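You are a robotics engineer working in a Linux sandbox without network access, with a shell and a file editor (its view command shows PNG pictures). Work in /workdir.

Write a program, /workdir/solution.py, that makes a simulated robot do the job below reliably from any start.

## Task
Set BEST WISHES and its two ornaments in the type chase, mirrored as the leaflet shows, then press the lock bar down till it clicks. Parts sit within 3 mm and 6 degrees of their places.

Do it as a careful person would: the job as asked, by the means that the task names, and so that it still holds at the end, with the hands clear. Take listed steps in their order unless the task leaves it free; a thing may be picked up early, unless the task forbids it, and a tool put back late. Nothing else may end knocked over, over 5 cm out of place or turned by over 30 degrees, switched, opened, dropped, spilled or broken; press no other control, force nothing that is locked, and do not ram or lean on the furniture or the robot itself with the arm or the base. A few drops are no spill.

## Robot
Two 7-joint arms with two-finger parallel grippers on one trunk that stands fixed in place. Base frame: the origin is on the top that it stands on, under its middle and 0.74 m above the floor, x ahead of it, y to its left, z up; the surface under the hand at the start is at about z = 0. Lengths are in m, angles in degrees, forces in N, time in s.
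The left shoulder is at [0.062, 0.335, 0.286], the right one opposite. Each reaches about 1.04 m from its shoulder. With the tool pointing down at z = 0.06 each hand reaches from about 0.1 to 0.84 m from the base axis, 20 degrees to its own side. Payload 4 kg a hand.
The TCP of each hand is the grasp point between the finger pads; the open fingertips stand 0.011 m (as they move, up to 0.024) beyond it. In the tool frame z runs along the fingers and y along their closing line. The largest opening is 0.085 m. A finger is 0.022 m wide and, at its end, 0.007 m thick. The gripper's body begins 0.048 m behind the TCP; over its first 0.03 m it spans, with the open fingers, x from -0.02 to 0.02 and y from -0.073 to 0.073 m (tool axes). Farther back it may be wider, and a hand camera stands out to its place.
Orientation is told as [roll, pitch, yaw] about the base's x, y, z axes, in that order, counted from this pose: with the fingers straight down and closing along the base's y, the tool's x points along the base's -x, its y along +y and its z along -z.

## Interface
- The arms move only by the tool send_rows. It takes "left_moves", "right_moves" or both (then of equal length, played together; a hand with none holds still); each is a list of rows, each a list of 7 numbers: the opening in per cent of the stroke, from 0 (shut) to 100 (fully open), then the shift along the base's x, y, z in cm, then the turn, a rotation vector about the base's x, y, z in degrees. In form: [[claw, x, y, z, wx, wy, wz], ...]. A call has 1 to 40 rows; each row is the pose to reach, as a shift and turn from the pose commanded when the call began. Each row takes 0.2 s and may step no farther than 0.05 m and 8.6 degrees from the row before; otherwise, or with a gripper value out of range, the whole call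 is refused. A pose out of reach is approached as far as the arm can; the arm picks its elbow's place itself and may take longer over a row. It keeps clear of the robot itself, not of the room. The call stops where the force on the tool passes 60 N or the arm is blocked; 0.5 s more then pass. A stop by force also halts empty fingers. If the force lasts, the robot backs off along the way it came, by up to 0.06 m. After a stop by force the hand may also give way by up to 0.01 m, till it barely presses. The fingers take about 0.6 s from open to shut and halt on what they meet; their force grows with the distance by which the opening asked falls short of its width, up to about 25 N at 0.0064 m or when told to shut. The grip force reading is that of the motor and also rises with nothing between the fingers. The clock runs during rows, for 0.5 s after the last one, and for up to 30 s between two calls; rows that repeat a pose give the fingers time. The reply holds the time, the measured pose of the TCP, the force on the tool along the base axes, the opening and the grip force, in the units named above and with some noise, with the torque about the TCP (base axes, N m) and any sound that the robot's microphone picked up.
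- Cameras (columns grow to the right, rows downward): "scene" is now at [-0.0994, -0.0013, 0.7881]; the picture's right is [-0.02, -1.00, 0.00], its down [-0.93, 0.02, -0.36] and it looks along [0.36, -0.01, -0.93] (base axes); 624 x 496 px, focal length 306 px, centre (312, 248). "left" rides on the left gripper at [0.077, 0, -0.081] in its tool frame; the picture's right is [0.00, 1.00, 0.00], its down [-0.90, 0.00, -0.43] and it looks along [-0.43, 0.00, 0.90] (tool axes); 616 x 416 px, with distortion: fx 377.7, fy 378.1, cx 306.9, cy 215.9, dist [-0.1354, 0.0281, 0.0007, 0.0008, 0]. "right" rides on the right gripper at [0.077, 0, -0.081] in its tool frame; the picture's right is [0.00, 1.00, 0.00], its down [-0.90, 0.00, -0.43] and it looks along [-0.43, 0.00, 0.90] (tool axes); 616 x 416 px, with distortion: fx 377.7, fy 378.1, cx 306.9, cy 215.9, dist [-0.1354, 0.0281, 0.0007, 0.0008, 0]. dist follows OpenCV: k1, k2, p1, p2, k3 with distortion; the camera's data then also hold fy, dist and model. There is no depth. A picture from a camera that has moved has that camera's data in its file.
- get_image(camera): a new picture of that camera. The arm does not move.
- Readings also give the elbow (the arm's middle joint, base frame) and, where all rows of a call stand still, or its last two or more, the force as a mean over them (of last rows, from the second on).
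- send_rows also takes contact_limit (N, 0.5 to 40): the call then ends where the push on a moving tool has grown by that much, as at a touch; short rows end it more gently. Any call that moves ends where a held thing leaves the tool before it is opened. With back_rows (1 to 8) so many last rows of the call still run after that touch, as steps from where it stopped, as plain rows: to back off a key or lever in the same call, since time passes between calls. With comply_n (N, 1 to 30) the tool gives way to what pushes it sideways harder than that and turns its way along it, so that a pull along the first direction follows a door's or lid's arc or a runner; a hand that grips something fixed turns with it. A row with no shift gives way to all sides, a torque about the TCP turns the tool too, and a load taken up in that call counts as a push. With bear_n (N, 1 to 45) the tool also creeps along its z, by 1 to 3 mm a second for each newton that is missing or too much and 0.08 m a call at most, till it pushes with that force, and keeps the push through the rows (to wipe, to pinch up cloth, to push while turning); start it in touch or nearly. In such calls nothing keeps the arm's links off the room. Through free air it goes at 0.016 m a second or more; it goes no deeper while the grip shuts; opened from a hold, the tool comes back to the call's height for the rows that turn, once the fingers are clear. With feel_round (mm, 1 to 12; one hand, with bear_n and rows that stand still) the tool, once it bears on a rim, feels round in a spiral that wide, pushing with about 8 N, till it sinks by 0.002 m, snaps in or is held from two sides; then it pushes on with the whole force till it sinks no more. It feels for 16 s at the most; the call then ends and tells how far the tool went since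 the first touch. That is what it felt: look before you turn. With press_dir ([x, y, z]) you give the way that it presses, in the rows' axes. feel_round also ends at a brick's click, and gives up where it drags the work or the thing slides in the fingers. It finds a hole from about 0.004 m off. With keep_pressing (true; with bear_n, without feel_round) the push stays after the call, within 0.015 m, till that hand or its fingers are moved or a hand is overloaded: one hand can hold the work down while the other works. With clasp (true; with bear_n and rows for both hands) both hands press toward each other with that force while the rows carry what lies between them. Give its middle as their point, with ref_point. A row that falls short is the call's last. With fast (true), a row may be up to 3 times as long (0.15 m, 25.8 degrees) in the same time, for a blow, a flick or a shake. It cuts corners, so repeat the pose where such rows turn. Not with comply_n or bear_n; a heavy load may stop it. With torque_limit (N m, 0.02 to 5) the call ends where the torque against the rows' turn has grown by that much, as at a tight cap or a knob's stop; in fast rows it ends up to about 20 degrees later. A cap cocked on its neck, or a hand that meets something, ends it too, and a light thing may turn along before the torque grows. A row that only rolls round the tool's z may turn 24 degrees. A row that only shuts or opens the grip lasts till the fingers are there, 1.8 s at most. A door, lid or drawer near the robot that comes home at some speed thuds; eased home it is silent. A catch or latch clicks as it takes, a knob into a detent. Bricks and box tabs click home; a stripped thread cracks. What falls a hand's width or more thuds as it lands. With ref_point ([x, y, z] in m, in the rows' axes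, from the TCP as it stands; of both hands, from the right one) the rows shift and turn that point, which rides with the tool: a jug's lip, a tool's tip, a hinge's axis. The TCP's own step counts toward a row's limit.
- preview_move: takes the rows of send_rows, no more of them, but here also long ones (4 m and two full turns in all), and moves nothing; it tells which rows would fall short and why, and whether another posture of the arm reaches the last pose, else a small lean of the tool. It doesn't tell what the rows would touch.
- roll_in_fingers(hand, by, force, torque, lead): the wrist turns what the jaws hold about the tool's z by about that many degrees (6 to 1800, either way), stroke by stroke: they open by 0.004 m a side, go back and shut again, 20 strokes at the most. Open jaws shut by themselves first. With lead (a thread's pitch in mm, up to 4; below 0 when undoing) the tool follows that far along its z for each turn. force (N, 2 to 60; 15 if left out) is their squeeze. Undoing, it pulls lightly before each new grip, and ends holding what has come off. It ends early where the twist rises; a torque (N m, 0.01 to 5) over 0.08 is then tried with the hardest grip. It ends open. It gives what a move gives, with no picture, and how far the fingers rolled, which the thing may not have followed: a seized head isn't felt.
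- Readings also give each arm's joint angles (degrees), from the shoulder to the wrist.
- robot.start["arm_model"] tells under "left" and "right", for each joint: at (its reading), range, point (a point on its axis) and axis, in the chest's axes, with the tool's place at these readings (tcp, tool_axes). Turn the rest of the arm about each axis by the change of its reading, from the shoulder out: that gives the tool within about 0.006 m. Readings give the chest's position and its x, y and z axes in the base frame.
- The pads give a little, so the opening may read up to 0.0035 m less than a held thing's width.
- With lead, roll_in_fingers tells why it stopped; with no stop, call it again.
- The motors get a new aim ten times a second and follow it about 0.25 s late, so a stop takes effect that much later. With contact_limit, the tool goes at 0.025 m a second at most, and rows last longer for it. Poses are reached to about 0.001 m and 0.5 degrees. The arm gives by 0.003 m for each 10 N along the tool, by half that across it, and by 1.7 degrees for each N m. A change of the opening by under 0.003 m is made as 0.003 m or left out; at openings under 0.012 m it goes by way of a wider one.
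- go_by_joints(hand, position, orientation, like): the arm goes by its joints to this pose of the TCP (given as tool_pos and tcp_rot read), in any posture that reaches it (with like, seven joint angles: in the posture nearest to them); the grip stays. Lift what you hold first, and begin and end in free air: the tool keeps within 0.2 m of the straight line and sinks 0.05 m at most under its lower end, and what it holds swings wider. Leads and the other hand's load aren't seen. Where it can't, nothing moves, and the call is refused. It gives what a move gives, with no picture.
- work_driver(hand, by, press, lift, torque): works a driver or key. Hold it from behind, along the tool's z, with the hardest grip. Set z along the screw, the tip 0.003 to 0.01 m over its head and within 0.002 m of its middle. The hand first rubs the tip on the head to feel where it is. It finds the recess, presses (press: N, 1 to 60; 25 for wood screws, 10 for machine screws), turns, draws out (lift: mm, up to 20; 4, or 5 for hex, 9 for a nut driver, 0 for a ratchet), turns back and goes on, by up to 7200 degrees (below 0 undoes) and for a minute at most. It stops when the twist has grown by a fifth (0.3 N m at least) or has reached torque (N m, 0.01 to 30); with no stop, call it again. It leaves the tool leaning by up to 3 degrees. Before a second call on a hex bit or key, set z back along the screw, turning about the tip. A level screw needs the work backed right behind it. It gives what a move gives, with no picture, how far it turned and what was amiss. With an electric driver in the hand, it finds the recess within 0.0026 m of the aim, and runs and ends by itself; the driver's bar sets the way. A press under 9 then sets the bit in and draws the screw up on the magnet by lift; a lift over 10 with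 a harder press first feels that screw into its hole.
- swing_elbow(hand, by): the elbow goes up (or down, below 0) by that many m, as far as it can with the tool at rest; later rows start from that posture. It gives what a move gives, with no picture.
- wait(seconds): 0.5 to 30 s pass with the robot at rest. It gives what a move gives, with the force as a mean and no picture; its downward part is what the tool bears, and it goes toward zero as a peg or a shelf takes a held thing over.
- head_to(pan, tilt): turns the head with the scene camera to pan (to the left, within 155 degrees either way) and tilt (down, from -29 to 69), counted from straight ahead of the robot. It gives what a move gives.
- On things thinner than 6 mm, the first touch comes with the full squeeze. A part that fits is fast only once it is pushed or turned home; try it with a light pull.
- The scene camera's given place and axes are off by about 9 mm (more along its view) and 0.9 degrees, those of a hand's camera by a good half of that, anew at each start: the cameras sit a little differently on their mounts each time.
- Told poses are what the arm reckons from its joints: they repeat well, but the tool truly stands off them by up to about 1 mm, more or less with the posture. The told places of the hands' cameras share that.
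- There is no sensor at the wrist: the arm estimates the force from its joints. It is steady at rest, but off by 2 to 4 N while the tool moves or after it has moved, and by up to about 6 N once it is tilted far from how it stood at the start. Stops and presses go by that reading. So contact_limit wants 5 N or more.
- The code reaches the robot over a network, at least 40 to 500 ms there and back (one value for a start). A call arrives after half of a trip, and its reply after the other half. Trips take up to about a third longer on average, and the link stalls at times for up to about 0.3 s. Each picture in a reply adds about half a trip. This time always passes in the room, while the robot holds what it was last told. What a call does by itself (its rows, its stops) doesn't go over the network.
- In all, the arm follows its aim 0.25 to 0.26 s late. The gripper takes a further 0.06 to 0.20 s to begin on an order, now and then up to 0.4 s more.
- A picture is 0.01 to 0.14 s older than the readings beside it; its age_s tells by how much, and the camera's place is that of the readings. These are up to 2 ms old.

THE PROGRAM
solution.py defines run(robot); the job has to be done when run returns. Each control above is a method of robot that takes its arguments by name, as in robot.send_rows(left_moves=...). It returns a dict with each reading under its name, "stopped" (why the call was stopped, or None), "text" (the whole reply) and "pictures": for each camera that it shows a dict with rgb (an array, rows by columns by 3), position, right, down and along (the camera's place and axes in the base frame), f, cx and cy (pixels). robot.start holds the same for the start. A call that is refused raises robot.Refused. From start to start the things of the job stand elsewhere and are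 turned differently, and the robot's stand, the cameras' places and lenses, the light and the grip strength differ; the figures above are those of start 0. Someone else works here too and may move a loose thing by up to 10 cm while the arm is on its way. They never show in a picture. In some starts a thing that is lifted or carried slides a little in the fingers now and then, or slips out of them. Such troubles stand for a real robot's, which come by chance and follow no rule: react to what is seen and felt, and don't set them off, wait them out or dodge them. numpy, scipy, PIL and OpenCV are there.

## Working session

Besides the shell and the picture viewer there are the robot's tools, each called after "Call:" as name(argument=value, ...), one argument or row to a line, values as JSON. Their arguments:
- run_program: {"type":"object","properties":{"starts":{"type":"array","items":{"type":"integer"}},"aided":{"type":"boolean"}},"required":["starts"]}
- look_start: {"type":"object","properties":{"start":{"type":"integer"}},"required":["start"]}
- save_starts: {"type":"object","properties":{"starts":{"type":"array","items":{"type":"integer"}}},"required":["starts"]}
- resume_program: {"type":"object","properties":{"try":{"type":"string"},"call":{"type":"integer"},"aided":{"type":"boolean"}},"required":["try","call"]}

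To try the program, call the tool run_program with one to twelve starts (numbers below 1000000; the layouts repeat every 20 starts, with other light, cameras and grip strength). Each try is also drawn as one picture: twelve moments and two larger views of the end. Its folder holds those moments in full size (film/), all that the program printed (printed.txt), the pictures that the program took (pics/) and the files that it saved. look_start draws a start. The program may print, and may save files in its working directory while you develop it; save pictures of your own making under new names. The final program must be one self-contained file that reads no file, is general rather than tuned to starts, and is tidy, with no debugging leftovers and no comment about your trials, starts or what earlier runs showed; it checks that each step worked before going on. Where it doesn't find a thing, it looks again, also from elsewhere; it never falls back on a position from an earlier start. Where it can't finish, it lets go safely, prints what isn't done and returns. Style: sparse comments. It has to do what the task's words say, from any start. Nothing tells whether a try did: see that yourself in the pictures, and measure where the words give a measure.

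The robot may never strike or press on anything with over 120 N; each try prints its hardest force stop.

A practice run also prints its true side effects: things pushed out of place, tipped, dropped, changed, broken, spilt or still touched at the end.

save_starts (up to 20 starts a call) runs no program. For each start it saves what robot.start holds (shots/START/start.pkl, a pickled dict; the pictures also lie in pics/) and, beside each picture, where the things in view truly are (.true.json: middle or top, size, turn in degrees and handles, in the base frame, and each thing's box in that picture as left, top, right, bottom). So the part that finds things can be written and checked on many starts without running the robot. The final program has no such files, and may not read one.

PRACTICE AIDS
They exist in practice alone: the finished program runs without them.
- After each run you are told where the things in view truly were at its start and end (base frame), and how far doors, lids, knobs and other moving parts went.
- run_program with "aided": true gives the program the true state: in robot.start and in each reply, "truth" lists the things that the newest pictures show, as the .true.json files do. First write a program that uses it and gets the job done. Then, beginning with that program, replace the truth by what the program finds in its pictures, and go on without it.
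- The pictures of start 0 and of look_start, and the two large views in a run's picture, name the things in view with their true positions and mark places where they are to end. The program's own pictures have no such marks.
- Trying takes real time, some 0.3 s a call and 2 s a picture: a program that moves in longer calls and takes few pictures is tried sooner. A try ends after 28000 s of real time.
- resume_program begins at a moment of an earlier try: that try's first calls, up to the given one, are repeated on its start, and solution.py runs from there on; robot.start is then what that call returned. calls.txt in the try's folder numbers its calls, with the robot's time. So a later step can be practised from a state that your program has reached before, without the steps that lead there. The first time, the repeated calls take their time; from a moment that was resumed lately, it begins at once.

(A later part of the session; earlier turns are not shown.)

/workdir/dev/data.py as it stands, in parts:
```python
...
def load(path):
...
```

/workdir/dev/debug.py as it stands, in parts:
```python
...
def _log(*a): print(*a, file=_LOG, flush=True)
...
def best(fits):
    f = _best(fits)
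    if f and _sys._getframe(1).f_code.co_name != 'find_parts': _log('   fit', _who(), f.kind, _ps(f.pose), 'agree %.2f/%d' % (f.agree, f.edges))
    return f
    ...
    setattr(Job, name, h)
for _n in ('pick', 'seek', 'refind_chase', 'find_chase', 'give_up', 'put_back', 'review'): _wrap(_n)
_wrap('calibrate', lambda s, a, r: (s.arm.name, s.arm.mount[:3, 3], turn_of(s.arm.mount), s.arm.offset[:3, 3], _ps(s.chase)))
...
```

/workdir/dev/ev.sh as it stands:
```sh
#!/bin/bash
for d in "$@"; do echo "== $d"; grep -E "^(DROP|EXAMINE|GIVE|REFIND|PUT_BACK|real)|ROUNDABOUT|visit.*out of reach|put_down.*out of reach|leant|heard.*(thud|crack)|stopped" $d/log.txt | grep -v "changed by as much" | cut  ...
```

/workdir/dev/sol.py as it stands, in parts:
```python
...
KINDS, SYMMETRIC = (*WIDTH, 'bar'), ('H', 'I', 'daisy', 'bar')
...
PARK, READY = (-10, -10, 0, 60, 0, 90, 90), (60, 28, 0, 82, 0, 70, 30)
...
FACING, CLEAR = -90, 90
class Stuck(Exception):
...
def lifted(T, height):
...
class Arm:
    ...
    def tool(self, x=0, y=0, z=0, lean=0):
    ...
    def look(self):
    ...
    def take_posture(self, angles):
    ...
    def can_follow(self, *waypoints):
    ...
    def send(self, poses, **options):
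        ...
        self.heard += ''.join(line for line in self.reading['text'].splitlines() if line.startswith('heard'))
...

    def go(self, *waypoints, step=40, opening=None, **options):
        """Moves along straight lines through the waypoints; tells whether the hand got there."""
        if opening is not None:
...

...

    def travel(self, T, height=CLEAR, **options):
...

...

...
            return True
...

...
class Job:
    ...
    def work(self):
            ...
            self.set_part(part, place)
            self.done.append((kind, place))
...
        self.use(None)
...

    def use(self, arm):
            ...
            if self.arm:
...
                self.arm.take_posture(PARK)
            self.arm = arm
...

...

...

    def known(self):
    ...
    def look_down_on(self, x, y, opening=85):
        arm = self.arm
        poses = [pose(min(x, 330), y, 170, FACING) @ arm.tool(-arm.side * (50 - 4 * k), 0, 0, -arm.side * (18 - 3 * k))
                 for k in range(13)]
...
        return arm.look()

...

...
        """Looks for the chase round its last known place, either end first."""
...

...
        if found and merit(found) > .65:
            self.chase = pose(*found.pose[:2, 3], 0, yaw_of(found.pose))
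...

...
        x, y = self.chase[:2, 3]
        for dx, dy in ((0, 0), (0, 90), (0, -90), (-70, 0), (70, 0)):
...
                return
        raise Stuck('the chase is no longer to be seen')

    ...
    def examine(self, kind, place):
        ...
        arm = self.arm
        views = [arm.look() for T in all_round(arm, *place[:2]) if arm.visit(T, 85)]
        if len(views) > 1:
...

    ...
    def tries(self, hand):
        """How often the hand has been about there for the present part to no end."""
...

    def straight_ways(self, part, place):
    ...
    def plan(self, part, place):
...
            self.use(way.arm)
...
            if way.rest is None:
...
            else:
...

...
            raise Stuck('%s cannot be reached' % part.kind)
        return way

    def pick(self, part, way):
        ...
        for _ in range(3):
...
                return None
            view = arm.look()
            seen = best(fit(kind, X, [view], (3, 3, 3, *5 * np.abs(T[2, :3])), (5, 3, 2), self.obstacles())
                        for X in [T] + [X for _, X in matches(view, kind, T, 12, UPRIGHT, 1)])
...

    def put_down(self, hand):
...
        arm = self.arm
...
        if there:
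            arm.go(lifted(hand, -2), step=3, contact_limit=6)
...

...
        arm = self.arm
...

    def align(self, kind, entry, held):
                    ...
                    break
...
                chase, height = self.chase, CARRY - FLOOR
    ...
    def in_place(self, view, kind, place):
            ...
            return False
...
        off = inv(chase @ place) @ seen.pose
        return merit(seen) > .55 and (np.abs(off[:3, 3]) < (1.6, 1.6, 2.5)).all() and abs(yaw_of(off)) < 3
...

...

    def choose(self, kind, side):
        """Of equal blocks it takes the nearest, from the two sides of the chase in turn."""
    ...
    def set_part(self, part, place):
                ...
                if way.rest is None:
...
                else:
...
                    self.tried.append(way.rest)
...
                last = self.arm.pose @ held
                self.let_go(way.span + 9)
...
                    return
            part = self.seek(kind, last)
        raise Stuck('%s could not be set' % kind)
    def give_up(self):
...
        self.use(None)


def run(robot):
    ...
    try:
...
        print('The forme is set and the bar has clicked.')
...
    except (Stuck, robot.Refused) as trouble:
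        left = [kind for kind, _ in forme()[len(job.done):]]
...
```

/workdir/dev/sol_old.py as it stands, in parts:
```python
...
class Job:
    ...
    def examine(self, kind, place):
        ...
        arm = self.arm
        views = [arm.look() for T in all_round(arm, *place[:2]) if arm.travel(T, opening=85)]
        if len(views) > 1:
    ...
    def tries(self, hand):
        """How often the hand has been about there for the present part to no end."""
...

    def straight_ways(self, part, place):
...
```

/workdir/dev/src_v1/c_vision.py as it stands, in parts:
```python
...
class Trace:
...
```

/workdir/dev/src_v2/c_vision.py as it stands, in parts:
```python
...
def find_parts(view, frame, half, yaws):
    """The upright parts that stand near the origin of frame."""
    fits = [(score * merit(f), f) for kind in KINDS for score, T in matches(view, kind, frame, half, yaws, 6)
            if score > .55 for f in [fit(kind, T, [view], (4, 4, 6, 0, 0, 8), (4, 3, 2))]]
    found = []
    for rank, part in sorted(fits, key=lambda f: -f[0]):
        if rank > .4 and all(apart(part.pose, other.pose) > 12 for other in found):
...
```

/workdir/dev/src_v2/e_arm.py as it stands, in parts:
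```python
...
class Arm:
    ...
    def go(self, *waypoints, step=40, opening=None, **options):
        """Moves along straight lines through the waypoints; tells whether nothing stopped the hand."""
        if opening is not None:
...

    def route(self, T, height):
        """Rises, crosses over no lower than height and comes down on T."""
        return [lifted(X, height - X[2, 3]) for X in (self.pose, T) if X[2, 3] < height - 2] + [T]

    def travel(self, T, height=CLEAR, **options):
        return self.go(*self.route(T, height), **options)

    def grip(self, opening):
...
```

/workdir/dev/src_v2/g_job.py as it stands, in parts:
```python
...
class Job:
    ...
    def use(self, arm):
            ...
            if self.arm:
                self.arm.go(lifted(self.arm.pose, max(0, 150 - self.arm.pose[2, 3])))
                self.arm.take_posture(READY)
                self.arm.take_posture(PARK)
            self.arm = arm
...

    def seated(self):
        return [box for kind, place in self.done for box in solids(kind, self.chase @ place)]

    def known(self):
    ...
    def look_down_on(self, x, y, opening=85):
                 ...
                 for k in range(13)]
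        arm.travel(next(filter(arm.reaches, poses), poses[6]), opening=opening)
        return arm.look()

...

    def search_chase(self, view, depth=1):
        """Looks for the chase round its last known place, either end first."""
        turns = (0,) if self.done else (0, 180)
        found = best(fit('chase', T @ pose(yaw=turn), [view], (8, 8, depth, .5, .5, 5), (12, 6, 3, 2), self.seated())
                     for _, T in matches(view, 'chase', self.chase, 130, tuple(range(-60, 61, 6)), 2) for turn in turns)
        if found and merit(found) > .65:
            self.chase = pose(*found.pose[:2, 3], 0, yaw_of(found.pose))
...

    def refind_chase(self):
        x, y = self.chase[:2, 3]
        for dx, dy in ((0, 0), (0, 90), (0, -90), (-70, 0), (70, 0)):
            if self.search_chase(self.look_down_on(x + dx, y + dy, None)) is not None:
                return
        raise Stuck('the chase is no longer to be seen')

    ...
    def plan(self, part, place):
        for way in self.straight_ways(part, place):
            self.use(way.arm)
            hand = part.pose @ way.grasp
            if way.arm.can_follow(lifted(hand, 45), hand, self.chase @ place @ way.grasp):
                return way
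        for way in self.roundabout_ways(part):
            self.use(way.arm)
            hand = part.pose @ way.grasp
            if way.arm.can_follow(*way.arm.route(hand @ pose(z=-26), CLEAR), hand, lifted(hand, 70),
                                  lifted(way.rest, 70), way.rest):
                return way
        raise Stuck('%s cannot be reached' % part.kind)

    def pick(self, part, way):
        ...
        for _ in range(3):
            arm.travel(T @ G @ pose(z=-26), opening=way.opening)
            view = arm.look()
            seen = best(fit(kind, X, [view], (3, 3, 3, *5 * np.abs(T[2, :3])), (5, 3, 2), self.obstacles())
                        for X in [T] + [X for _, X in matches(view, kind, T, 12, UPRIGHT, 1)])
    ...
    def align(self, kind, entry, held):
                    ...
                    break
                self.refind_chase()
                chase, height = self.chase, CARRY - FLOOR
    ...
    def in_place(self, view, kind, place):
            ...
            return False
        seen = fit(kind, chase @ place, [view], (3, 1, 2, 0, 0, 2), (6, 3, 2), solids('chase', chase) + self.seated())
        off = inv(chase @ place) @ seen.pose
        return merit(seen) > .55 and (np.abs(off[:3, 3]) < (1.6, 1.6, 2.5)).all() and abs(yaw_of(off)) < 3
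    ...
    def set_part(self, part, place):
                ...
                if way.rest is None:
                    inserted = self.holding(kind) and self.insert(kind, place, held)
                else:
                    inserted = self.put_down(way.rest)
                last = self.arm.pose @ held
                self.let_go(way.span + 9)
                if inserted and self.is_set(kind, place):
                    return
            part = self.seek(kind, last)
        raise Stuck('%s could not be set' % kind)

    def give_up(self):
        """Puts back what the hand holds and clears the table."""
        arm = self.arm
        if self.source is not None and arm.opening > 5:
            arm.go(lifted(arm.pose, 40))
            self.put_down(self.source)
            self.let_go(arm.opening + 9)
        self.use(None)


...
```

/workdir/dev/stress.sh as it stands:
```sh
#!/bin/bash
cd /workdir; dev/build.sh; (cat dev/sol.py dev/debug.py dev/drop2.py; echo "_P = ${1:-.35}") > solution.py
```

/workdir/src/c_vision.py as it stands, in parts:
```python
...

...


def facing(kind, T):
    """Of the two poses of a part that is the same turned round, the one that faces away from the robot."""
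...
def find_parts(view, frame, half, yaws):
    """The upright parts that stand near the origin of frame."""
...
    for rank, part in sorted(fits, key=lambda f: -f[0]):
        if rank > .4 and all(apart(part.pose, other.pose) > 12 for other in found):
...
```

```bash
cd /workdir; python - <<'E'
def sub(f,a,b):
    s=open(f).read(); assert s.count(a)==1,(f,a,s.count(a)); open(f,'w').write(s.replace(a,b))
V,D,A,G,J=['src/'+n for n in('c_vision.py','d_strays.py','e_arm.py','f_grasps.py','g_job.py')]
sub(V,'''    fits = [(score * merit(f), f) for kind in KINDS for score, T in matches(view, kind, frame, half, yaws, 6)
            if score > .55 for f in [fit(kind, T, [view], (4, 4, 6, 0, 0, 8), (4, 3, 2))]]
    found = []
''','''    fits, found, turns = [], [], (0, 180) if -180 in yaws else (0,)
    for kind in KINDS:
        for score, T in matches(view, kind, frame, half, yaws, 6):
            if score > .55:
                part = best(fit(kind, T @ pose(yaw=turn), [view], (4, 4, 6, 0, 0, 8), (4, 3, 2)) for turn in turns)
                fits.append((score * merit(part), part))
''')
sub(V,'''def facing(kind, T):''','''def close_to(A, B, shift, turn):
    return norm((A - B)[:3, 3]) < shift and norm(turn_of(inv(A) @ B)) < turn


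def facing(kind, T):''')
sub(A,'''        return not self.reading['stopped']
''','''        return not self.reading['stopped'] and close_to(self.pose, poses[-1], 4, 4)
''')
sub(A,'tells whether nothing stopped the hand.','tells whether the hand got there.')
sub(A,'''    def route(self, T, height):
        """Rises, crosses over no lower than height and comes down on T."""
        return [lifted(X, height - X[2, 3]) for X in (self.pose, T) if X[2, 3] < height - 2] + [T]

    def travel(self, T, height=CLEAR, **options):
        return self.go(*self.route(T, height), **options)
''','''    def route(self, start, end, height):
        """Rises, crosses over no lower than height and comes down; in a wide turn the camera passes outboard."""
        up, over = (lifted(T, max(0, height - T[2, 3])) for T in (start, end))
        wide = norm(turn_of(inv(up) @ over)) > 130
        path = [start, up, *[pose(*(up + over)[:3, 3] / 2, FACING) @ self.tool()] * wide, over, end]
        return [T for last, T in zip(path, path[1:-1]) if not close_to(last, T, 2, 2)] + [end]

    def travel(self, T, height=CLEAR, **options):
        return self.go(*self.route(self.pose, T, height), **options)

    def stand_by(self):
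        self.go(lifted(self.pose, max(0, 150 - self.pose[2, 3])))
        self.take_posture(READY)

    def visit(self, T, opening):
        """Travels to T, afresh from the usual posture if the arm gets in its own way."""
        if self.travel(T, opening=opening):
            return True
        self.stand_by()
        return self.travel(T)
''')
sub(A,'''        wide = norm(turn_of(inv(up) @ over)) > 130
        path = [start, up, *[pose(*(up + over)[:3, 3] / 2, FACING) @ self.tool()] * wide, over, end]
        return [T for last, T in zip(path, path[1:-1]) if not close_to(last, T, 2, 2)] + [end]
''','''        path = [up] if start[2, 3] < height - 2 else []
        if norm(turn_of(inv(up) @ over)) > 130:
            path.append(pose(*(up + over)[:3, 3] / 2, FACING) @ self.tool())
        return path + ([over, end] if end[2, 3] < height - 2 else [end])
''')
sub(J,'''                self.arm.go(lifted(self.arm.pose, max(0, 150 - self.arm.pose[2, 3])))
                self.arm.take_posture(READY)
''','''                self.arm.stand_by()
''')
sub(J,'''        arm.travel(next(filter(arm.reaches, poses), poses[6]), opening=opening)
''','''        arm.visit(next(filter(arm.reaches, poses), poses[6]), opening)
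''')
sub(J,'if arm.travel(T, opening=85)]','if arm.visit(T, 85)]')
sub(J,'''    def seated(self):
        return [box for kind, place in self.done for box in solids(kind, self.chase @ place)]
''','''    def seated(self, but=None):
        return [box for kind, place in self.done if place is not but for box in solids(kind, self.chase @ place)]
''')
sub(J,'''        seen = fit(kind, chase @ place, [view], (3, 1, 2, 0, 0, 2), (6, 3, 2), solids('chase', chase) + self.seated())
''','''        others = solids('chase', chase) + self.seated(but=place)
        seen = fit(kind, chase @ place, [view], (3, 1, 2, 0, 0, 2), (6, 3, 2), others)
''')
sub(J,'''    def search_chase(self, view, depth=1):
        """Looks for the chase round its last known place, either end first."""
        turns = (0,) if self.done else (0, 180)
        found = best(fit('chase', T @ pose(yaw=turn), [view], (8, 8, depth, .5, .5, 5), (12, 6, 3, 2), self.seated())
                     for _, T in matches(view, 'chase', self.chase, 130, tuple(range(-60, 61, 6)), 2) for turn in turns)
''','''    def search_chase(self, view, depth=1, others=()):
        """Looks for the chase round its last known place, either end first."""
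        def fitted(T):
            boxes = [box for kind, place in self.done for box in solids(kind, T @ place)] + list(others)
            return fit('chase', T, [view], (8, 8, depth, .5, .5, 5), (12, 6, 3, 2), boxes)

        found = best(fitted(T @ pose(yaw=turn)) for _, T in matches(view, 'chase', self.chase, 130, range(-60, 61, 6), 2)
                     for turn in ((0,) if self.done else (0, 180)))
''')
sub(J,'''    def refind_chase(self):
        x, y = self.chase[:2, 3]
        for dx, dy in ((0, 0), (0, 90), (0, -90), (-70, 0), (70, 0)):
            if self.search_chase(self.look_down_on(x + dx, y + dy, None)) is not None:
                return
''','''    def refind_chase(self, kind, held):
        x, y = self.chase[:2, 3]
        for dx, dy in ((0, 0), (0, 90), (0, -90), (-70, 0), (70, 0)):
            view = self.look_down_on(x + dx, y + dy, None)
            if self.search_chase(view, others=solids(kind, self.arm.pose @ held)) is not None:
                return
''')
sub(J,'self.refind_chase()','self.refind_chase(kind, held)')
sub(J,'''        return sum(norm((hand - T)[:3, 3]) < 20 and norm(turn_of(inv(T) @ hand)) < 25 for T in self.tried)
''','''        return sum(close_to(hand, T, 20, 25) for T in self.tried)
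''')
sub(J,'''        for way in self.straight_ways(part, place):
            self.use(way.arm)
            hand = part.pose @ way.grasp
            if way.arm.can_follow(lifted(hand, 45), hand, self.chase @ place @ way.grasp):
                return way
        for way in self.roundabout_ways(part)[:150]:
            self.use(way.arm)
            hand = part.pose @ way.grasp
            if way.arm.can_follow(*way.arm.route(hand @ pose(z=-26), CLEAR), hand, lifted(hand, 70),
                                  lifted(way.rest, 70), way.rest):
                return way
''','''        for ways in (self.straight_ways, self.roundabout_ways):
            for way in ways(part, place)[:150]:
                self.use(way.arm)
                arm, hand = way.arm, part.pose @ way.grasp
                if way.rest is None:
                    carry = lifted(hand, 40), self.chase @ place @ way.grasp
                else:
                    carry = arm.route(hand, way.rest, way.rest[2, 3] + 70)
                if arm.can_follow(*arm.route(arm.pose, hand @ pose(z=-26), CLEAR), hand, *carry):
                    return way
''')
sub(J,'''        for ways in (self.straight_ways, self.roundabout_ways):
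            for way in ways(part, place)[:150]:
                self.use(way.arm)
                arm, hand = way.arm, part.pose @ way.grasp
                if way.rest is None:
                    carry = lifted(hand, 40), self.chase @ place @ way.grasp
                else:
                    carry = arm.route(hand, way.rest, way.rest[2, 3] + 70)
                if arm.can_follow(*arm.route(arm.pose, hand @ pose(z=-26), CLEAR), hand, *carry):
                    return way
        raise Stuck('%s cannot be reached' % part.kind)
''','''        def feasible(way):
            self.use(way.arm)
            arm, hand = way.arm, part.pose @ way.grasp
            if way.rest is None:
                carry = lifted(hand, 40), self.chase @ place @ way.grasp
            else:
                carry = arm.route(hand, way.rest, way.rest[2, 3] + 70)
            return arm.can_follow(*arm.route(arm.pose, hand @ pose(z=-26), CLEAR), hand, *carry)

        way = (next(filter(feasible, self.straight_ways(part, place)), None)
               or next(filter(feasible, self.roundabout_ways(part)[:150]), None))
        if way is None:
            raise Stuck('%s cannot be reached' % part.kind)
        return way
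''')
sub(J,'''            arm.travel(T @ G @ pose(z=-26), opening=way.opening)
            view = arm.look()
''','''            if not arm.visit(T @ G @ pose(z=-26), way.opening):
                self.tried.append(T @ G)
                return None
            view = arm.look()
''')
sub(J,'''        arm = self.arm
        if arm.opening > 8 and arm.go(lifted(hand, 70), lifted(hand, 12), step=25):
            arm.go(lifted(hand, -2), step=3, contact_limit=6)
''','''        """Tells whether the hand got there with its load."""
        arm = self.arm
        there = arm.opening > 8 and arm.travel(lifted(hand, 12), hand[2, 3] + 70, step=25)
        if there:
            arm.go(lifted(hand, -2), step=3, contact_limit=6)
        return there

    def put_back(self):
        """Lowers what the hand still holds where it came from or, failing that, where it is."""
        arm = self.arm
        if not self.put_down(self.source) and arm.opening > 8:
            arm.go(lifted(arm.pose, 25 - arm.pose[2, 3]), step=5, contact_limit=6)
''')
sub(J,'''                    inserted = self.holding(kind) and self.insert(kind, place, held)
                else:
                    inserted = self.put_down(way.rest)
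                    self.tried.append(way.rest)
                last = self.arm.pose @ held
                self.let_go(way.span + 9)
                if inserted and self.is_set(kind, place):
                    return
''','''                    arrived = self.holding(kind) and self.insert(kind, place, held)
                else:
                    arrived = self.put_down(way.rest)
                    self.tried.append(way.rest)
                if not arrived:
                    self.tried.append(self.source)
                    self.put_back()
                last = self.arm.pose @ held
                self.let_go(way.span + 9)
                if arrived and way.rest is None and self.is_set(kind, place):
                    return
''')
sub(J,'''        """Puts back what the hand holds and clears the table."""
        arm = self.arm
        if self.source is not None and arm.opening > 5:
            arm.go(lifted(arm.pose, 40))
            self.put_down(self.source)
            self.let_go(arm.opening + 9)
        self.use(None)
''','''        if self.source is not None:
            self.put_back()
            self.let_go(self.arm.opening + 9)
        self.use(None)
''')
sub(J,'''            self.done.append((kind, place))
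        self.use(None)
''','''            self.done.append((kind, place))
        doubtful = self.review()
        self.use(None)
        return doubtful
''')
sub(J,'''    def choose(self, kind, side):''','''    def review(self):
        """The parts of the locked forme that are not seen in their places from any of a few views."""
        doubtful, (x, y) = self.done, self.chase[:2, 3]
        for dx, dy in ((0, 0), (-25, -40), (25, 40)):
            if doubtful:
                view = self.look_down_on(x + dx, y + dy)
                doubtful = [(kind, place) for kind, place in doubtful if not self.in_place(view, kind, place)]
        return [kind for kind, _ in doubtful]

    def choose(self, kind, side):''')
sub(J,'''        job.work()
        print('The forme is set and the bar has clicked.')
''','''        doubtful = job.work()
        print('The forme is set and the bar has clicked.')
        if doubtful:
            print('Not seen in place at the end: %s.' % ', '.join(doubtful))
''')
sub(J,'''        found = best(fitted(T @ pose(yaw=turn)) for _, T in matches(view, 'chase', self.chase, 130, range(-60, 61, 6), 2)
                     for turn in ((0,) if self.done else (0, 180)))
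''','''        guesses = matches(view, 'chase', self.chase, 130, range(-60, 61, 6), 2)
        found = best(fitted(T @ pose(yaw=turn)) for _, T in guesses for turn in ((0,) if self.done else (0, 180)))
''')
sub('dev/debug.py',"    if f: _log('   fit'","    if f and _sys._getframe(1).f_code.co_name != 'find_parts': _log('   fit'")
sub('dev/debug.py',"'refind_chase', 'find_chase', 'give_up')","'refind_chase', 'find_chase', 'give_up', 'put_back', 'review')")
E
sed -i 's/\^(DROP|EXAMINE|GIVE|REFIND|real)|ROUNDABOUT|PREVIEW|/^(DROP|EXAMINE|GIVE|REFIND|PUT_BACK|real)|ROUNDABOUT|visit.*out of reach|put_down.*out of reach|leant|/' dev/ev.sh
dev/stress.sh .45; awk 'length>120{print FILENAME": "FNR}' src/*.py; python -m pyflakes dev/sol.py 2>&1 | head; cd dev; python t16.py | cut -c1-16
```

```text
python3.13: No module named pyflakes
/010_start10 13 
/010_start11 13 
/010_start12 13 
/010_start13 13 
/010_start14 13 
s/010_start9 13 
s/012_start1 13 
/012_start10 13 
s/012_start2 13 
```

Call:
run_program(
  starts=[16,17,19,23,24,26],
  aided=true,
)

```text
start 16: the program ran to its end; ended at 828 s after 465 calls; force stops 0; side effects: none; picture: runs/014_start16/film.png
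truly, at the start (base frame, m): type chase middle [0.263, 0.099, 0.01], turned -91.0 degrees; heart ornament block middle [0.33, -0.176, 0.016], turned -91.0 degrees; letter t block middle [0.255, 0.307, 0.016], turned -90.0 degrees; letter s block middle [0.258, -0.279, 0.016], turned -91.0 degrees; letter e block middle [0.325, 0.253, 0.016], turned -90.0 degrees; letter b block middle [0.255, 0.361, 0.016], turned -90.0 degrees; daisy ornament block middle [0.329, -0.231, 0.016], turned -91.0 degrees; letter s block middle [0.325, 0.307, 0.016], turned -90.0 degrees; letter e block middle [0.328, -0.281, 0.016], turned -91.0 degrees; letter h block middle [0.26, -0.174, 0.016], turned -91.0 degrees; letter s block middle [0.325, 0.361, 0.016], turned -90.0 degrees; letter i block middle [0.255, 0.253, 0.016], turned -90.0 degrees; letter w block middle [0.259, -0.229, 0.016], turned -91.0 degrees; lock bar middle [0.291, -0.324, 0.02], turned -91.0 degrees; type leaflet middle [0.553, -0.007, 0.133], turned -102.0 degrees; linen tub middle [0.4, -0.52, 0.035], turned -90.0 degrees
truly, at the end (base frame, m): type chase middle [0.263, 0.099, 0.01], turned -91.0 degrees; heart ornament block middle [0.288, 0.159, 0.022], turned -91.0 degrees; letter t block middle [0.288, 0.139, 0.022], turned -91.0 degrees; letter s block middle [0.287, 0.12, 0.022], turned -91.0 degrees; letter e block middle [0.287, 0.102, 0.022], turned -91.0 degrees; letter b block middle [0.286, 0.083, 0.022], turned -91.0 degrees; daisy ornament block middle [0.285, 0.061, 0.022], turned -91.0 degrees; letter s block middle [0.243, 0.161, 0.022], turned -91.0 degrees; letter e block middle [0.241, 0.143, 0.022], turned -92.0 degrees; letter h block middle [0.241, 0.123, 0.022], turned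 -92.0 degrees; letter s block middle [0.241, 0.102, 0.022], turned -92.0 degrees; letter i block middle [0.24, 0.086, 0.022], turned -92.0 degrees; letter w block middle [0.24, 0.065, 0.022], turned -92.0 degrees; lock bar middle [0.262, 0.038, 0.026], turned -92.0 degrees
The forme is set and the bar has clicked.

start 17: the program ran to its end; ended at 846 s after 478 calls; force stops 0; side effects: none; picture: runs/014_start17/film.png
truly, at the start (base frame, m): type chase middle [0.242, 0.146, 0.01], turned -94.0 degrees; heart ornament block middle [0.275, -0.125, 0.016], turned -90.0 degrees; letter t block middle [0.205, 0.357, 0.016], turned -90.0 degrees; letter s block middle [0.205, -0.23, 0.016], turned -90.0 degrees; letter e block middle [0.275, 0.303, 0.016], turned -90.0 degrees; letter b block middle [0.205, 0.411, 0.016], turned -90.0 degrees; daisy ornament block middle [0.275, -0.18, 0.016], turned -90.0 degrees; letter s block middle [0.275, 0.357, 0.016], turned -90.0 degrees; letter e block middle [0.275, -0.23, 0.016], turned -90.0 degrees; letter h block middle [0.205, -0.125, 0.016], turned -90.0 degrees; letter s block middle [0.275, 0.411, 0.016], turned -90.0 degrees; letter i block middle [0.205, 0.303, 0.016], turned -90.0 degrees; letter w block middle [0.205, -0.18, 0.016], turned -90.0 degrees; lock bar middle [0.24, -0.274, 0.02], turned -90.0 degrees; type leaflet middle [0.519, 0.061, 0.133], turned -80.0 degrees; linen tub middle [0.35, -0.47, 0.035], turned -90.0 degrees
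truly, at the end (base frame, m): type chase middle [0.242, 0.146, 0.01], turned -94.0 degrees; heart ornament block middle [0.268, 0.204, 0.022], turned -94.0 degrees; letter t block middle [0.268, 0.184, 0.022], turned -94.0 degrees; letter s block middle [0.266, 0.166, 0.022], turned -94.0 degrees; letter e block middle [0.265, 0.147, 0.022], turned -94.0 degrees; letter b block middle [0.263, 0.129, 0.022], turned -94.0 degrees; daisy ornament block middle [0.262, 0.107, 0.022], turned -94.0 degrees; letter s block middle [0.223, 0.209, 0.022], turned -94.0 degrees; letter e block middle [0.222, 0.19, 0.022], turned -94.0 degrees; letter h block middle [0.22, 0.171, 0.022], turned -94.0 degrees; letter s block middle [0.219, 0.15, 0.022], turned -94.0 degrees; letter i block middle [0.218, 0.134, 0.022], turned -94.0 degrees; letter w block middle [0.217, 0.113, 0.022], turned -94.0 degrees; lock bar middle [0.238, 0.085, 0.026], turned -94.0 degrees
The forme is set and the bar has clicked.

start 19: the program ran to its end; ended at 816 s after 482 calls; force stops 0; side effects: none; picture: runs/014_start19/film.png
truly, at the start (base frame, m): type chase middle [0.297, 0.114, 0.01], turned -87.0 degrees; heart ornament block middle [0.325, -0.175, 0.016], turned -90.0 degrees; letter t block middle [0.255, 0.307, 0.016], turned -90.0 degrees; letter s block middle [0.255, -0.28, 0.016], turned -90.0 degrees; letter e block middle [0.325, 0.253, 0.016], turned -90.0 degrees; letter b block middle [0.255, 0.361, 0.016], turned -90.0 degrees; daisy ornament block middle [0.325, -0.23, 0.016], turned -90.0 degrees; letter s block middle [0.325, 0.307, 0.016], turned -90.0 degrees; letter e block middle [0.325, -0.28, 0.016], turned -90.0 degrees;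 letter h block middle [0.255, -0.175, 0.016], turned -90.0 degrees; letter s block middle [0.325, 0.361, 0.016], turned -90.0 degrees; letter i block middle [0.255, 0.253, 0.016], turned -90.0 degrees; letter w block middle [0.255, -0.23, 0.016], turned -90.0 degrees; lock bar middle [0.29, -0.324, 0.02], turned -90.0 degrees; type leaflet middle [0.533, 0.014, 0.133], turned -93.0 degrees; linen tub middle [0.4, -0.52, 0.035], turned -90.0 degrees
truly, at the end (base frame, m): type chase middle [0.297, 0.114, 0.01], turned -87.0 degrees; heart ornament block middle [0.317, 0.175, 0.022], turned -87.0 degrees; letter t block middle [0.318, 0.155, 0.022], turned -87.0 degrees; letter s block middle [0.319, 0.136, 0.022], turned -87.0 degrees; letter e block middle [0.32, 0.118, 0.022], turned -87.0 degrees; letter b block middle [0.32, 0.099, 0.022], turned -87.0 degrees; daisy ornament block middle [0.321, 0.077, 0.022], turned -87.0 degrees; letter s block middle [0.271, 0.174, 0.022], turned -87.0 degrees; letter e block middle [0.272, 0.156, 0.022], turned -87.0 degrees; letter h block middle [0.273, 0.136, 0.022], turned 93.0 degrees; letter s block middle [0.273, 0.115, 0.022], turned -87.0 degrees; letter i block middle [0.274, 0.099, 0.022], turned -87.0 degrees; letter w block middle [0.276, 0.078, 0.022], turned -87.0 degrees; lock bar middle [0.3, 0.052, 0.026], turned -87.0 degrees
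The forme is set and the bar has clicked.

start 23: the program ran to its end; ended at 861 s after 522 calls; force stops 0; side effects: none; picture: runs/014_start23/film.png
truly, at the start (base frame, m): type chase middle [0.233, 0.084, 0.01], turned -62.0 degrees; heart ornament block middle [0.275, -0.175, 0.016], turned -90.0 degrees; letter t block middle [0.205, 0.307, 0.016], turned -90.0 degrees; letter s block middle [0.205, -0.28, 0.016], turned -90.0 degrees; letter e block middle [0.275, 0.253, 0.016], turned -90.0 degrees; letter b block middle [0.205, 0.361, 0.016], turned -90.0 degrees; daisy ornament block middle [0.275, -0.23, 0.016], turned -90.0 degrees; letter s block middle [0.275, 0.307, 0.016], turned -90.0 degrees; letter e block middle [0.275, -0.28, 0.016], turned -90.0 degrees; letter h block middle [0.205, -0.175, 0.016], turned -90.0 degrees; letter s block middle [0.275, 0.361, 0.016], turned -90.0 degrees; letter i block middle [0.205, 0.253, 0.016], turned -90.0 degrees; letter w block middle [0.205, -0.23, 0.016], turned -90.0 degrees; lock bar middle [0.24, -0.324, 0.02], turned -90.0 degrees; type leaflet middle [0.505, 0.005, 0.133], turned -90.0 degrees; linen tub middle [0.35, -0.52, 0.035], turned -90.0 degrees
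truly, at the end (base frame, m): type chase middle [0.233, 0.084, 0.01], turned -62.0 degrees; heart ornament block middle [0.225, 0.148, 0.022], turned -62.0 degrees; letter t block middle [0.234, 0.13, 0.022], turned -62.0 degrees; letter s block middle [0.243, 0.114, 0.022], turned -62.0 degrees; letter e block middle [0.251, 0.098, 0.022], turned -62.0 degrees; letter b block middle [0.26, 0.081, 0.022], turned -62.0 degrees; daisy ornament block middle [0.271, 0.062, 0.022], turned 118.0 degrees; letter s block middle [0.183, 0.127, 0.022], turned -62.0 degrees; letter e block middle [0.192, 0.111, 0.022], turned -62.0 degrees; letter h block middle [0.201, 0.094, 0.022], turned 118.0 degrees; letter s block middle [0.211, 0.076, 0.022], turned -62.0 degrees; letter i block middle [0.219, 0.062, 0.022], turned -62.0 degrees; letter w block middle [0.228, 0.043, 0.022], turned -62.0 degrees; lock bar middle [0.261, 0.03, 0.026], turned -62.0 degrees
The forme is set and the bar has clicked.

start 24: the program ran to its end; ended at 1191 s after 576 calls; force stops 0; side effects: none; picture: runs/014_start24/film.png
truly, at the start (base frame, m): type chase middle [0.255, 0.099, 0.01], turned -86.0 degrees; heart ornament block middle [0.319, -0.174, 0.016], turned -88.0 degrees; letter t block middle [0.255, 0.307, 0.016], turned -90.0 degrees; letter s block middle [0.252, -0.281, 0.016], turned -88.0 degrees; letter e block middle [0.325, 0.253, 0.016], turned -90.0 degrees; letter b block middle [0.255, 0.361, 0.016], turned -90.0 degrees; daisy ornament block middle [0.321, -0.229, 0.016], turned -88.0 degrees; letter s block middle [0.325, 0.307, 0.016], turned -90.0 degrees; letter e block middle [0.322, -0.279, 0.016], turned -88.0 degrees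; letter h block middle [0.249, -0.177, 0.016], turned -88.0 degrees; letter s block middle [0.325, 0.361, 0.016], turned -90.0 degrees; letter i block middle [0.255, 0.253, 0.016], turned -90.0 degrees; letter w block middle [0.251, -0.232, 0.016], turned -88.0 degrees; lock bar middle [0.289, -0.324, 0.02], turned -88.0 degrees; type leaflet middle [0.57, 0.0, 0.133], turned -89.0 degrees; linen tub middle [0.4, -0.52, 0.035], turned -90.0 degrees
truly, at the end (base frame, m): type chase middle [0.255, 0.099, 0.01], turned -86.0 degrees; heart ornament block middle [0.274, 0.161, 0.022], turned -86.0 degrees; letter t block middle [0.275, 0.141, 0.022], turned -86.0 degrees; letter s block middle [0.276, 0.122, 0.022], turned -86.0 degrees; letter e block middle [0.277, 0.104, 0.022], turned -86.0 degrees; letter b block middle [0.279, 0.085, 0.022], turned -86.0 degrees; daisy ornament block middle [0.28, 0.063, 0.022], turned -86.0 degrees; letter s block middle [0.228, 0.159, 0.022], turned -86.0 degrees; letter e block middle [0.229, 0.14, 0.022], turned -86.0 degrees; letter h block middle [0.23, 0.121, 0.022], turned -86.0 degrees; letter s block middle [0.231, 0.1, 0.022], turned -86.0 degrees; letter i block middle [0.233, 0.084, 0.022], turned -86.0 degrees; letter w block middle [0.235, 0.063, 0.022], turned -86.0 degrees; lock bar middle [0.229, -0.077, 0.01], turned 90.0 degrees
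Stopped: bar is not to be found. Not done: bar.

start 26: the program ran to its end; ended at 1233 s after 678 calls; force stops 0; side effects: none; picture: runs/014_start26/film.png
truly, at the start (base frame, m): type chase middle [0.293, 0.094, 0.01], turned -82.0 degrees; heart ornament block middle [0.325, -0.175, 0.016], turned -90.0 degrees; letter t block middle [0.255, 0.307, 0.016], turned -90.0 degrees; letter s block middle [0.255, -0.28, 0.016], turned -90.0 degrees; letter e block middle [0.325, 0.253, 0.016], turned -90.0 degrees; letter b block middle [0.255, 0.361, 0.016], turned -90.0 degrees; daisy ornament block middle [0.325, -0.23, 0.016], turned -90.0 degrees; letter s block middle [0.325, 0.307, 0.016], turned -90.0 degrees; letter e block middle [0.325, -0.28, 0.016], turned -90.0 degrees; letter h block middle [0.255, -0.175, 0.016], turned -90.0 degrees; letter s block middle [0.325, 0.361, 0.016], turned -90.0 degrees; letter i block middle [0.255, 0.253, 0.016], turned -90.0 degrees; letter w block middle [0.255, -0.23, 0.016], turned -90.0 degrees; lock bar middle [0.29, -0.324, 0.02], turned -90.0 degrees; type leaflet middle [0.534, 0.016, 0.133], turned -93.0 degrees; linen tub middle [0.4, -0.52, 0.035], turned -90.0 degrees
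truly, at the end (base frame, m): type chase middle [0.293, 0.094, 0.01], turned -82.0 degrees; heart ornament block middle [0.307, 0.157, 0.022], turned -82.0 degrees; letter t block middle [0.31, 0.137, 0.022], turned -82.0 degrees; letter s block middle [0.313, 0.119, 0.022], turned -82.0 degrees; letter e block middle [0.315, 0.101, 0.022], turned -82.0 degrees; letter b block middle [0.318, 0.082, 0.022], turned -82.0 degrees; daisy ornament block middle [0.321, 0.061, 0.022], turned -82.0 degrees; letter s block middle [0.261, 0.152, 0.022], turned -82.0 degrees; letter e block middle [0.264, 0.134, 0.022], turned -82.0 degrees; letter h block middle [0.266, 0.114, 0.022], turned -82.0 degrees; letter s block middle [0.269, 0.094, 0.022], turned -82.0 degrees; letter i block middle [0.272, 0.078, 0.022], turned 98.0 degrees; letter w block middle [0.275, 0.057, 0.022], turned -82.0 degrees; lock bar middle [0.302, 0.034, 0.026], turned -82.0 degrees
The forme is set and the bar has clicked.
```

```bash
cd /workdir; W=175 dev/ev.sh runs/014_start{24,26}; grep -c PREVIEW runs/014_start*/log.txt; grep "TRUTH lock bar" runs/014_start24/log.txt; for d in runs/014_start{16,17,19,23}; do W=150 dev/ev.sh $d | grep -vE "^(PLAN|EXAM)"; done
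```

```text
== runs/014_start24
DROP heart (299.1 -27.1 50.9|-88.4 t9.9)
PUT_BACK
EXAMINE 22 heart [302.6 -31.7  15. ] 4 views (308.4 -40.2 10.9|-141.7 t90.0) mid [300.8 -31.5  10.9] score 2.36 agree 0.93
PLAN left span 25.0 opening 33.0 ROUNDABOUT (292.8 -22.4 31.9|-48.8 t30.0) -> (230.0 -85.0 33.0|-90.0 t40.0) part (230.0 -73.3 3.6|-90.0 t20.0)
DROP S (258.6 -188.8 50.8|-86.6 t24.9)
PUT_BACK
EXAMINE 38 S [ 232.6 -252.4   15. ] 4 views (242.6 -258.2 13.8|-90.5 t90.0) mid [ 231.5 -255.1   13.8] score 2.40 agree 0.90
PLAN left span 25.0 opening 33.0 ROUNDABOUT (225.7 -253.5 38.0|-15.8 t0.0) -> (230.0 -62.7 33.7|-90.0 t0.0) part (230.0 -80.2 9.4|90.0 t90.0)
EXAMINE 44 S [229.8 -69.1  15. ] 4 views (229.2 -80.8 9.8|125.3 t90.0) mid [229.3 -69.3   9.8] score 2.34 agree 0.89
PLAN left span 25.0 opening 41.0 ROUNDABOUT (229.3 -57.1 30.8|-90.3 t30.0) -> (195.3 -69.7 32.5|0.0 t40.0) part (183.6 -69.7 3.1|180.0 t20.0)
DROP daisy (290.1 3.7 50.9|-85.2 t25.0)
PUT_BACK
EXAMINE 64 daisy [313.4 -62.6  15. ] 4 views (313.2 -62.7 24.4|124.5 t180.0) mid [313.2 -62.7  12.9] score 2.54 agree 1.00
PLAN right span 25.0 opening 41.0 ROUNDABOUT (306.3 -52.7 33.9|124.5 t30.0) -> (238.8 -85.0 28.2|120.0 t50.0) part (235.2 -78.7 14.6|120.0 t100.0)
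EXAMINE 70 daisy [229.3 -72.7  15. ] 4 views (234.2 -82.5 11.5|116.3 t90.0) mid [228.3 -72.6  11.5] score 2.36 agree 0.90
PLAN left span 25.0 opening 41.0 ROUNDABOUT (222.0 -62.2 32.5|-59.1 t30.0) -> (230.0 -85.0 33.1|-90.0 t40.0) part (230.0 -73.3 3.7|-90.0 t20.0)
DROP E (255.4 21.5 51.0|-88.2 t10.0)
PUT_BACK
DROP H (237.9 16.2 51.1|-87.9 t25.0)
PUT_BACK
EXAMINE 95 H [190.3 -35.8  15. ] 4 views (190.4 -43.8 12.5|3.5 t90.0) mid [189.7 -32.3  12.5] score 2.23 agree 0.90
PLAN right span 22.0 opening 38.0 ROUNDABOUT (189.0 -21.2 35.1|93.5 t40.0) -> (199.4 -74.9 28.3|165.0 t40.0) part (181.8 -70.2 2.1|75.0 t10.0)
DROP W (246.1 -75.5 43.1|-85.6 t0.0)
PUT_BACK
DROP bar (265.7 -37.0 51.0|-86.0 t25.0)
PUT_BACK
EXAMINE 121 bar [257.2 -94.9  16. ] 4 views (257.8 -87.1 14.8|89.6 t105.1) mid [257.6 -98.2  11.8] score 1.56 agree 0.85
PLAN left span 71.0 opening 82.0 ROUNDABOUT (257.6 -96.4 24.9|-91.0 t15.1) -> (230.0 -65.6 23.0|-90.0 t0.0) part (230.0 -59.2 10.9|0.0 t90.0)
EXAMINE 127 bar [225.8 -79.3  15. ] 4 views (229.2 -62.6 9.2|-140.0 t90.0) mid [229.3 -74.1   9.2] score 1.53 agree 0.61
   1165 visit<look_down_on<seek (180.8 296.9 169.5|90.1 t18.2) n6 e [ 10.8 -12.6  -0.5] F [ 1.6 -0.6 -0.5] w85.2 ['right hand out of reach, approached as far as the arm can: r
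   1171 visit<look_down_on<seek (179.4 294.4 174.9|89.7 t16.3) n8 e [  9.4 -15.1   4.9] F [ 1.   0.3 -0.6] w85.2 ['right hand out of reach, approached as far as the arm can: r
GIVE_UP
real 666.0362865924835
== runs/014_start26
DROP T (292.5 187.8 42.9|-89.8 t0.1)
PUT_BACK
EXAMINE 26 T [270.5 199.2  15. ] 4 views (263.8 207.4 9.6|17.9 t90.0) mid [271.  198.4   9.6] score 2.30 agree 0.94
PLAN right span 25.0 opening 30.0 ROUNDABOUT (267.2 203.1 37.9|128.8 t0.0) -> (230.0 -63.2 37.4|90.0 t0.0) part (230.0 -57.7 9.1|-90.0 t90.0)
EXAMINE 32 T [230.1 -69.6  15. ] 4 views (231.3 -58.0 9.0|-52.8 t90.0) mid [231.3 -69.5   9. ] score 2.37 agree 0.89
PLAN left span 25.0 opening 36.0 ROUNDABOUT (231.3 -81.6 30.0|-90.1 t30.0) -> (234.8 -50.4 28.4|-105.0 t50.0) part (230.5 -66.5 1.5|-105.0 t10.0)
DROP S (303.9 64.5 42.9|-90.2 t0.0)
PUT_BACK
EXAMINE 44 S [297.7  26.3  15. ] 4 views (298.9 24.6 17.3|-80.8 t56.8) mid [297.4  34.1  23.6] score 2.39 agree 0.90
PLAN left span 25.0 opening 36.0 ROUNDABOUT (296.9 37.8 44.4|-80.9 t26.8) -> (230.0 -80.6 29.9|-90.0 t20.0) part (230.0 -70.0 1.6|-90.0 t10.0)
DROP B (299.2 160.1 50.8|-91.2 t24.9)
PUT_BACK
EXAMINE 60 B [275.5 201.3  15. ] 4 views (266.3 198.6 13.1|-76.3 t90.0) mid [277.5 201.3  13.1] score 1.97 agree 0.94
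PLAN right span 23.0 opening 34.0 ROUNDABOUT (277.5 201.3 41.4|103.7 t0.0) -> (230.3 -69.2 40.9|15.0 t0.0) part (227.3 -58.1 12.5|-165.0 t90.0)
EXAMINE 66 B [230.2 -70.   15. ] 4 views (228.2 -58.6 12.4|-165.1 t90.0) mid [231.2 -69.8  12.4] score 2.21 agree 0.90
PLAN left span 20.4 opening 36.4 ROUNDABOUT (235.9 -87.5 34.3|-75.1 t40.0) -> (266.1 -68.2 39.6|0.0 t30.0) part (276.4 -68.2 4.1|-90.0 t20.0)
DROP S (306.1 262.9 51.4|-88.9 t25.0)
PUT_BACK
EXAMINE 82 S [316.5 240.8  15. ] 4 views (314.5 230.2 13.8|-37.6 t90.0) mid [316.9 241.5  13.8] score 1.94 agree 0.85
PLAN right span 25.0 opening 41.0 ROUNDABOUT (316.9 241.5 38.0|78.2 t0.0) -> (230.0 -67.2 33.7|90.0 t0.0) part (230.0 -78.7 9.4|-90.0 t90.0)
EXAMINE 88 S [230.7 -66.2  15. ] 4 views (231.4 -77.1 9.6|-156.0 t90.0) mid [231.4 -65.6   9.6] score 2.32 agree 0.84
PLAN left span 25.0 opening 41.0 ROUNDABOUT (231.4 -53.5 30.6|-90.1 t30.0) -> (230.0 -83.5 32.5|-90.0 t40.0) part (230.0 -71.8 3.1|-90.0 t20.0)
DROP E (291.4 -56.3 51.2|-89.7 t10.0)
PUT_BACK
EXAMINE 100 E [312.7 -53.1  15. ] 4 views (303.5 -58.4 8.8|154.3 t90.0) mid [314.1 -53.9   8.8] score 2.34 agree 0.86
PLAN left span 25.0 opening 41.0 ROUNDABOUT (314.1 -53.9 29.1|-157.3 t0.0) -> (230.0 -67.2 29.0|-90.0 t0.0) part (230.0 -78.7 8.7|-180.0 t90.0)
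EXAMINE 106 E [230.1 -67.4  15. ] 4 views (230.0 -78.7 8.8|-173.5 t90.0) mid [230.  -67.2   8.8] score 2.35 agree 0.92
PLAN left span 25.0 opening 41.0 ROUNDABOUT (230.0 -55.1 29.8|-90.1 t30.0) -> (230.0 -83.5 32.3|-90.0 t40.0) part (230.0 -71.8 2.9|-90.0 t20.0)
DROP H (257.3 -92.1 51.2|-89.9 t10.0)
PUT_BACK
EXAMINE 118 H [230.7   2.   15. ] 4 views (237.8 -5.8 11.0|120.3 t90.0) mid [229.7   2.4  11. ] score 2.19 agree 0.92
PLAN right span 25.0 opening 30.0 ROUNDABOUT (218.4 13.9 39.6|134.5 t40.0) -> (244.3 -93.0 27.6|120.0 t50.0) part (230.0 -68.2 0.0|-60.0 t0.0)
DROP S (297.3 234.7 43.0|-90.0 t0.0)
PUT_BACK
DROP I (273.3 144.9 50.9|-87.1 t9.7)
PUT_BACK
EXAMINE 136 I [271.7 207.1  15. ] 4 views (260.7 208.0 6.9|94.2 t90.0) mid [272.2 208.2   6.9] score 2.22 agree 0.82
PLAN right span 23.0 opening 39.0 ROUNDABOUT (272.2 213.1 34.9|90.9 t10.0) -> (235.0 -67.9 34.5|15.0 t10.0) part (227.3 -58.1 6.5|-29.0 t90.0)
   1049 put_down<set_part (240.5 -27.0 105.0|26.1 t9.5) n16 e [ 5.5 40.9 58.5] F [0.8 1.2 2.5] w0.0 ['stopped in row 11 (right hand): the held thing left the tool; the command
PUT_BACK
EXAMINE 142 I [192.6  63.1  15. ] 3 views (187.6 69.3 12.7|43.6 t90.0) mid [195.5  61.   12.7] score 1.95 agree 0.96
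PLAN right span 13.0 opening 24.0 ROUNDABOUT (206.4 49.5 31.7|133.6 t40.0) -> (195.2 -64.2 32.3|15.0 t40.0) part (181.8 -67.8 2.1|-75.0 t10.0)
DROP bar (292.1 -220.6 43.2|-89.9 t0.0)
PUT_BACK
EXAMINE 157 bar [ 289.3 -257.5   12.6] 4 views (289.2 -256.6 4.0|-89.4 t0.0) mid [ 289.2 -256.6   15.5] score 2.12 agree 0.96
real 675.3278365135193
runs/014_start16/log.txt:0
runs/014_start17/log.txt:0
runs/014_start19/log.txt:0
runs/014_start23/log.txt:1
runs/014_start24/log.txt:0
runs/014_start26/log.txt:0
   TRUTH lock bar [ 257. -102.   10.] foot -4.0 yaw 89.0 tilt 102
   TRUTH lock bar [229. -77.  10.] foot -4.0 yaw 90.0 tilt 102
== runs/014_start16
DROP heart (324.7 -124.3 42.7|-91.7 t0.0)
PUT_BACK
DROP T (286.2 148.7 43.0|-89.8 t0.0)
PUT_BACK
DROP E (293.7 -108.0 51.2|-88.8 t24.9)
PUT_BACK
DROP H (257.6 -122.9 43.3|-91.5 t0.0)
PUT_BACK
real 444.23399472236633
== runs/014_start17
DROP T (226.4 294.2 50.7|-90.7 t10.0)
PUT_BACK
DROP E (269.7 240.1 50.9|-90.6 t10.1)
PUT_BACK
DROP daisy (263.8 29.0 51.0|-92.6 t25.0)
PUT_BACK
DROP W (214.5 94.4 43.0|-90.0 t0.1)
PUT_BACK
real 461.43746972084045
== runs/014_start19
DROP T (260.2 291.7 50.9|-87.5 t25.0)
PUT_BACK
DROP S (306.7 64.4 50.8|-90.3 t10.0)
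PUT_BACK
DROP daisy (320.5 26.2 42.9|-89.9 t0.1)
PUT_BACK
DROP H (266.7 52.9 42.9|-90.2 t0.0)
PUT_BACK
DROP bar (299.4 38.8 43.0|-89.9 t0.0)
PUT_BACK
real 478.85954427719116
== runs/014_start23
DROP daisy (272.7 -9.2 50.9|-90.3 t10.0)
PUT_BACK
DROP S (196.5 150.8 51.1|-90.1 t9.9)
PUT_BACK
DROP E (221.9 -25.3 51.0|-88.3 t25.0)
PUT_BACK
DROP H (202.7 33.8 50.9|-91.9 t25.0)
PUT_BACK
DROP S (222.8 125.1 51.0|-91.6 t25.0)
PUT_BACK
DROP W (220.0 -68.7 50.8|-90.1 t10.0)
PUT_BACK
DROP bar (244.6 -260.9 42.9|-90.0 t0.0)
PUT_BACK
real 501.30826926231384
```

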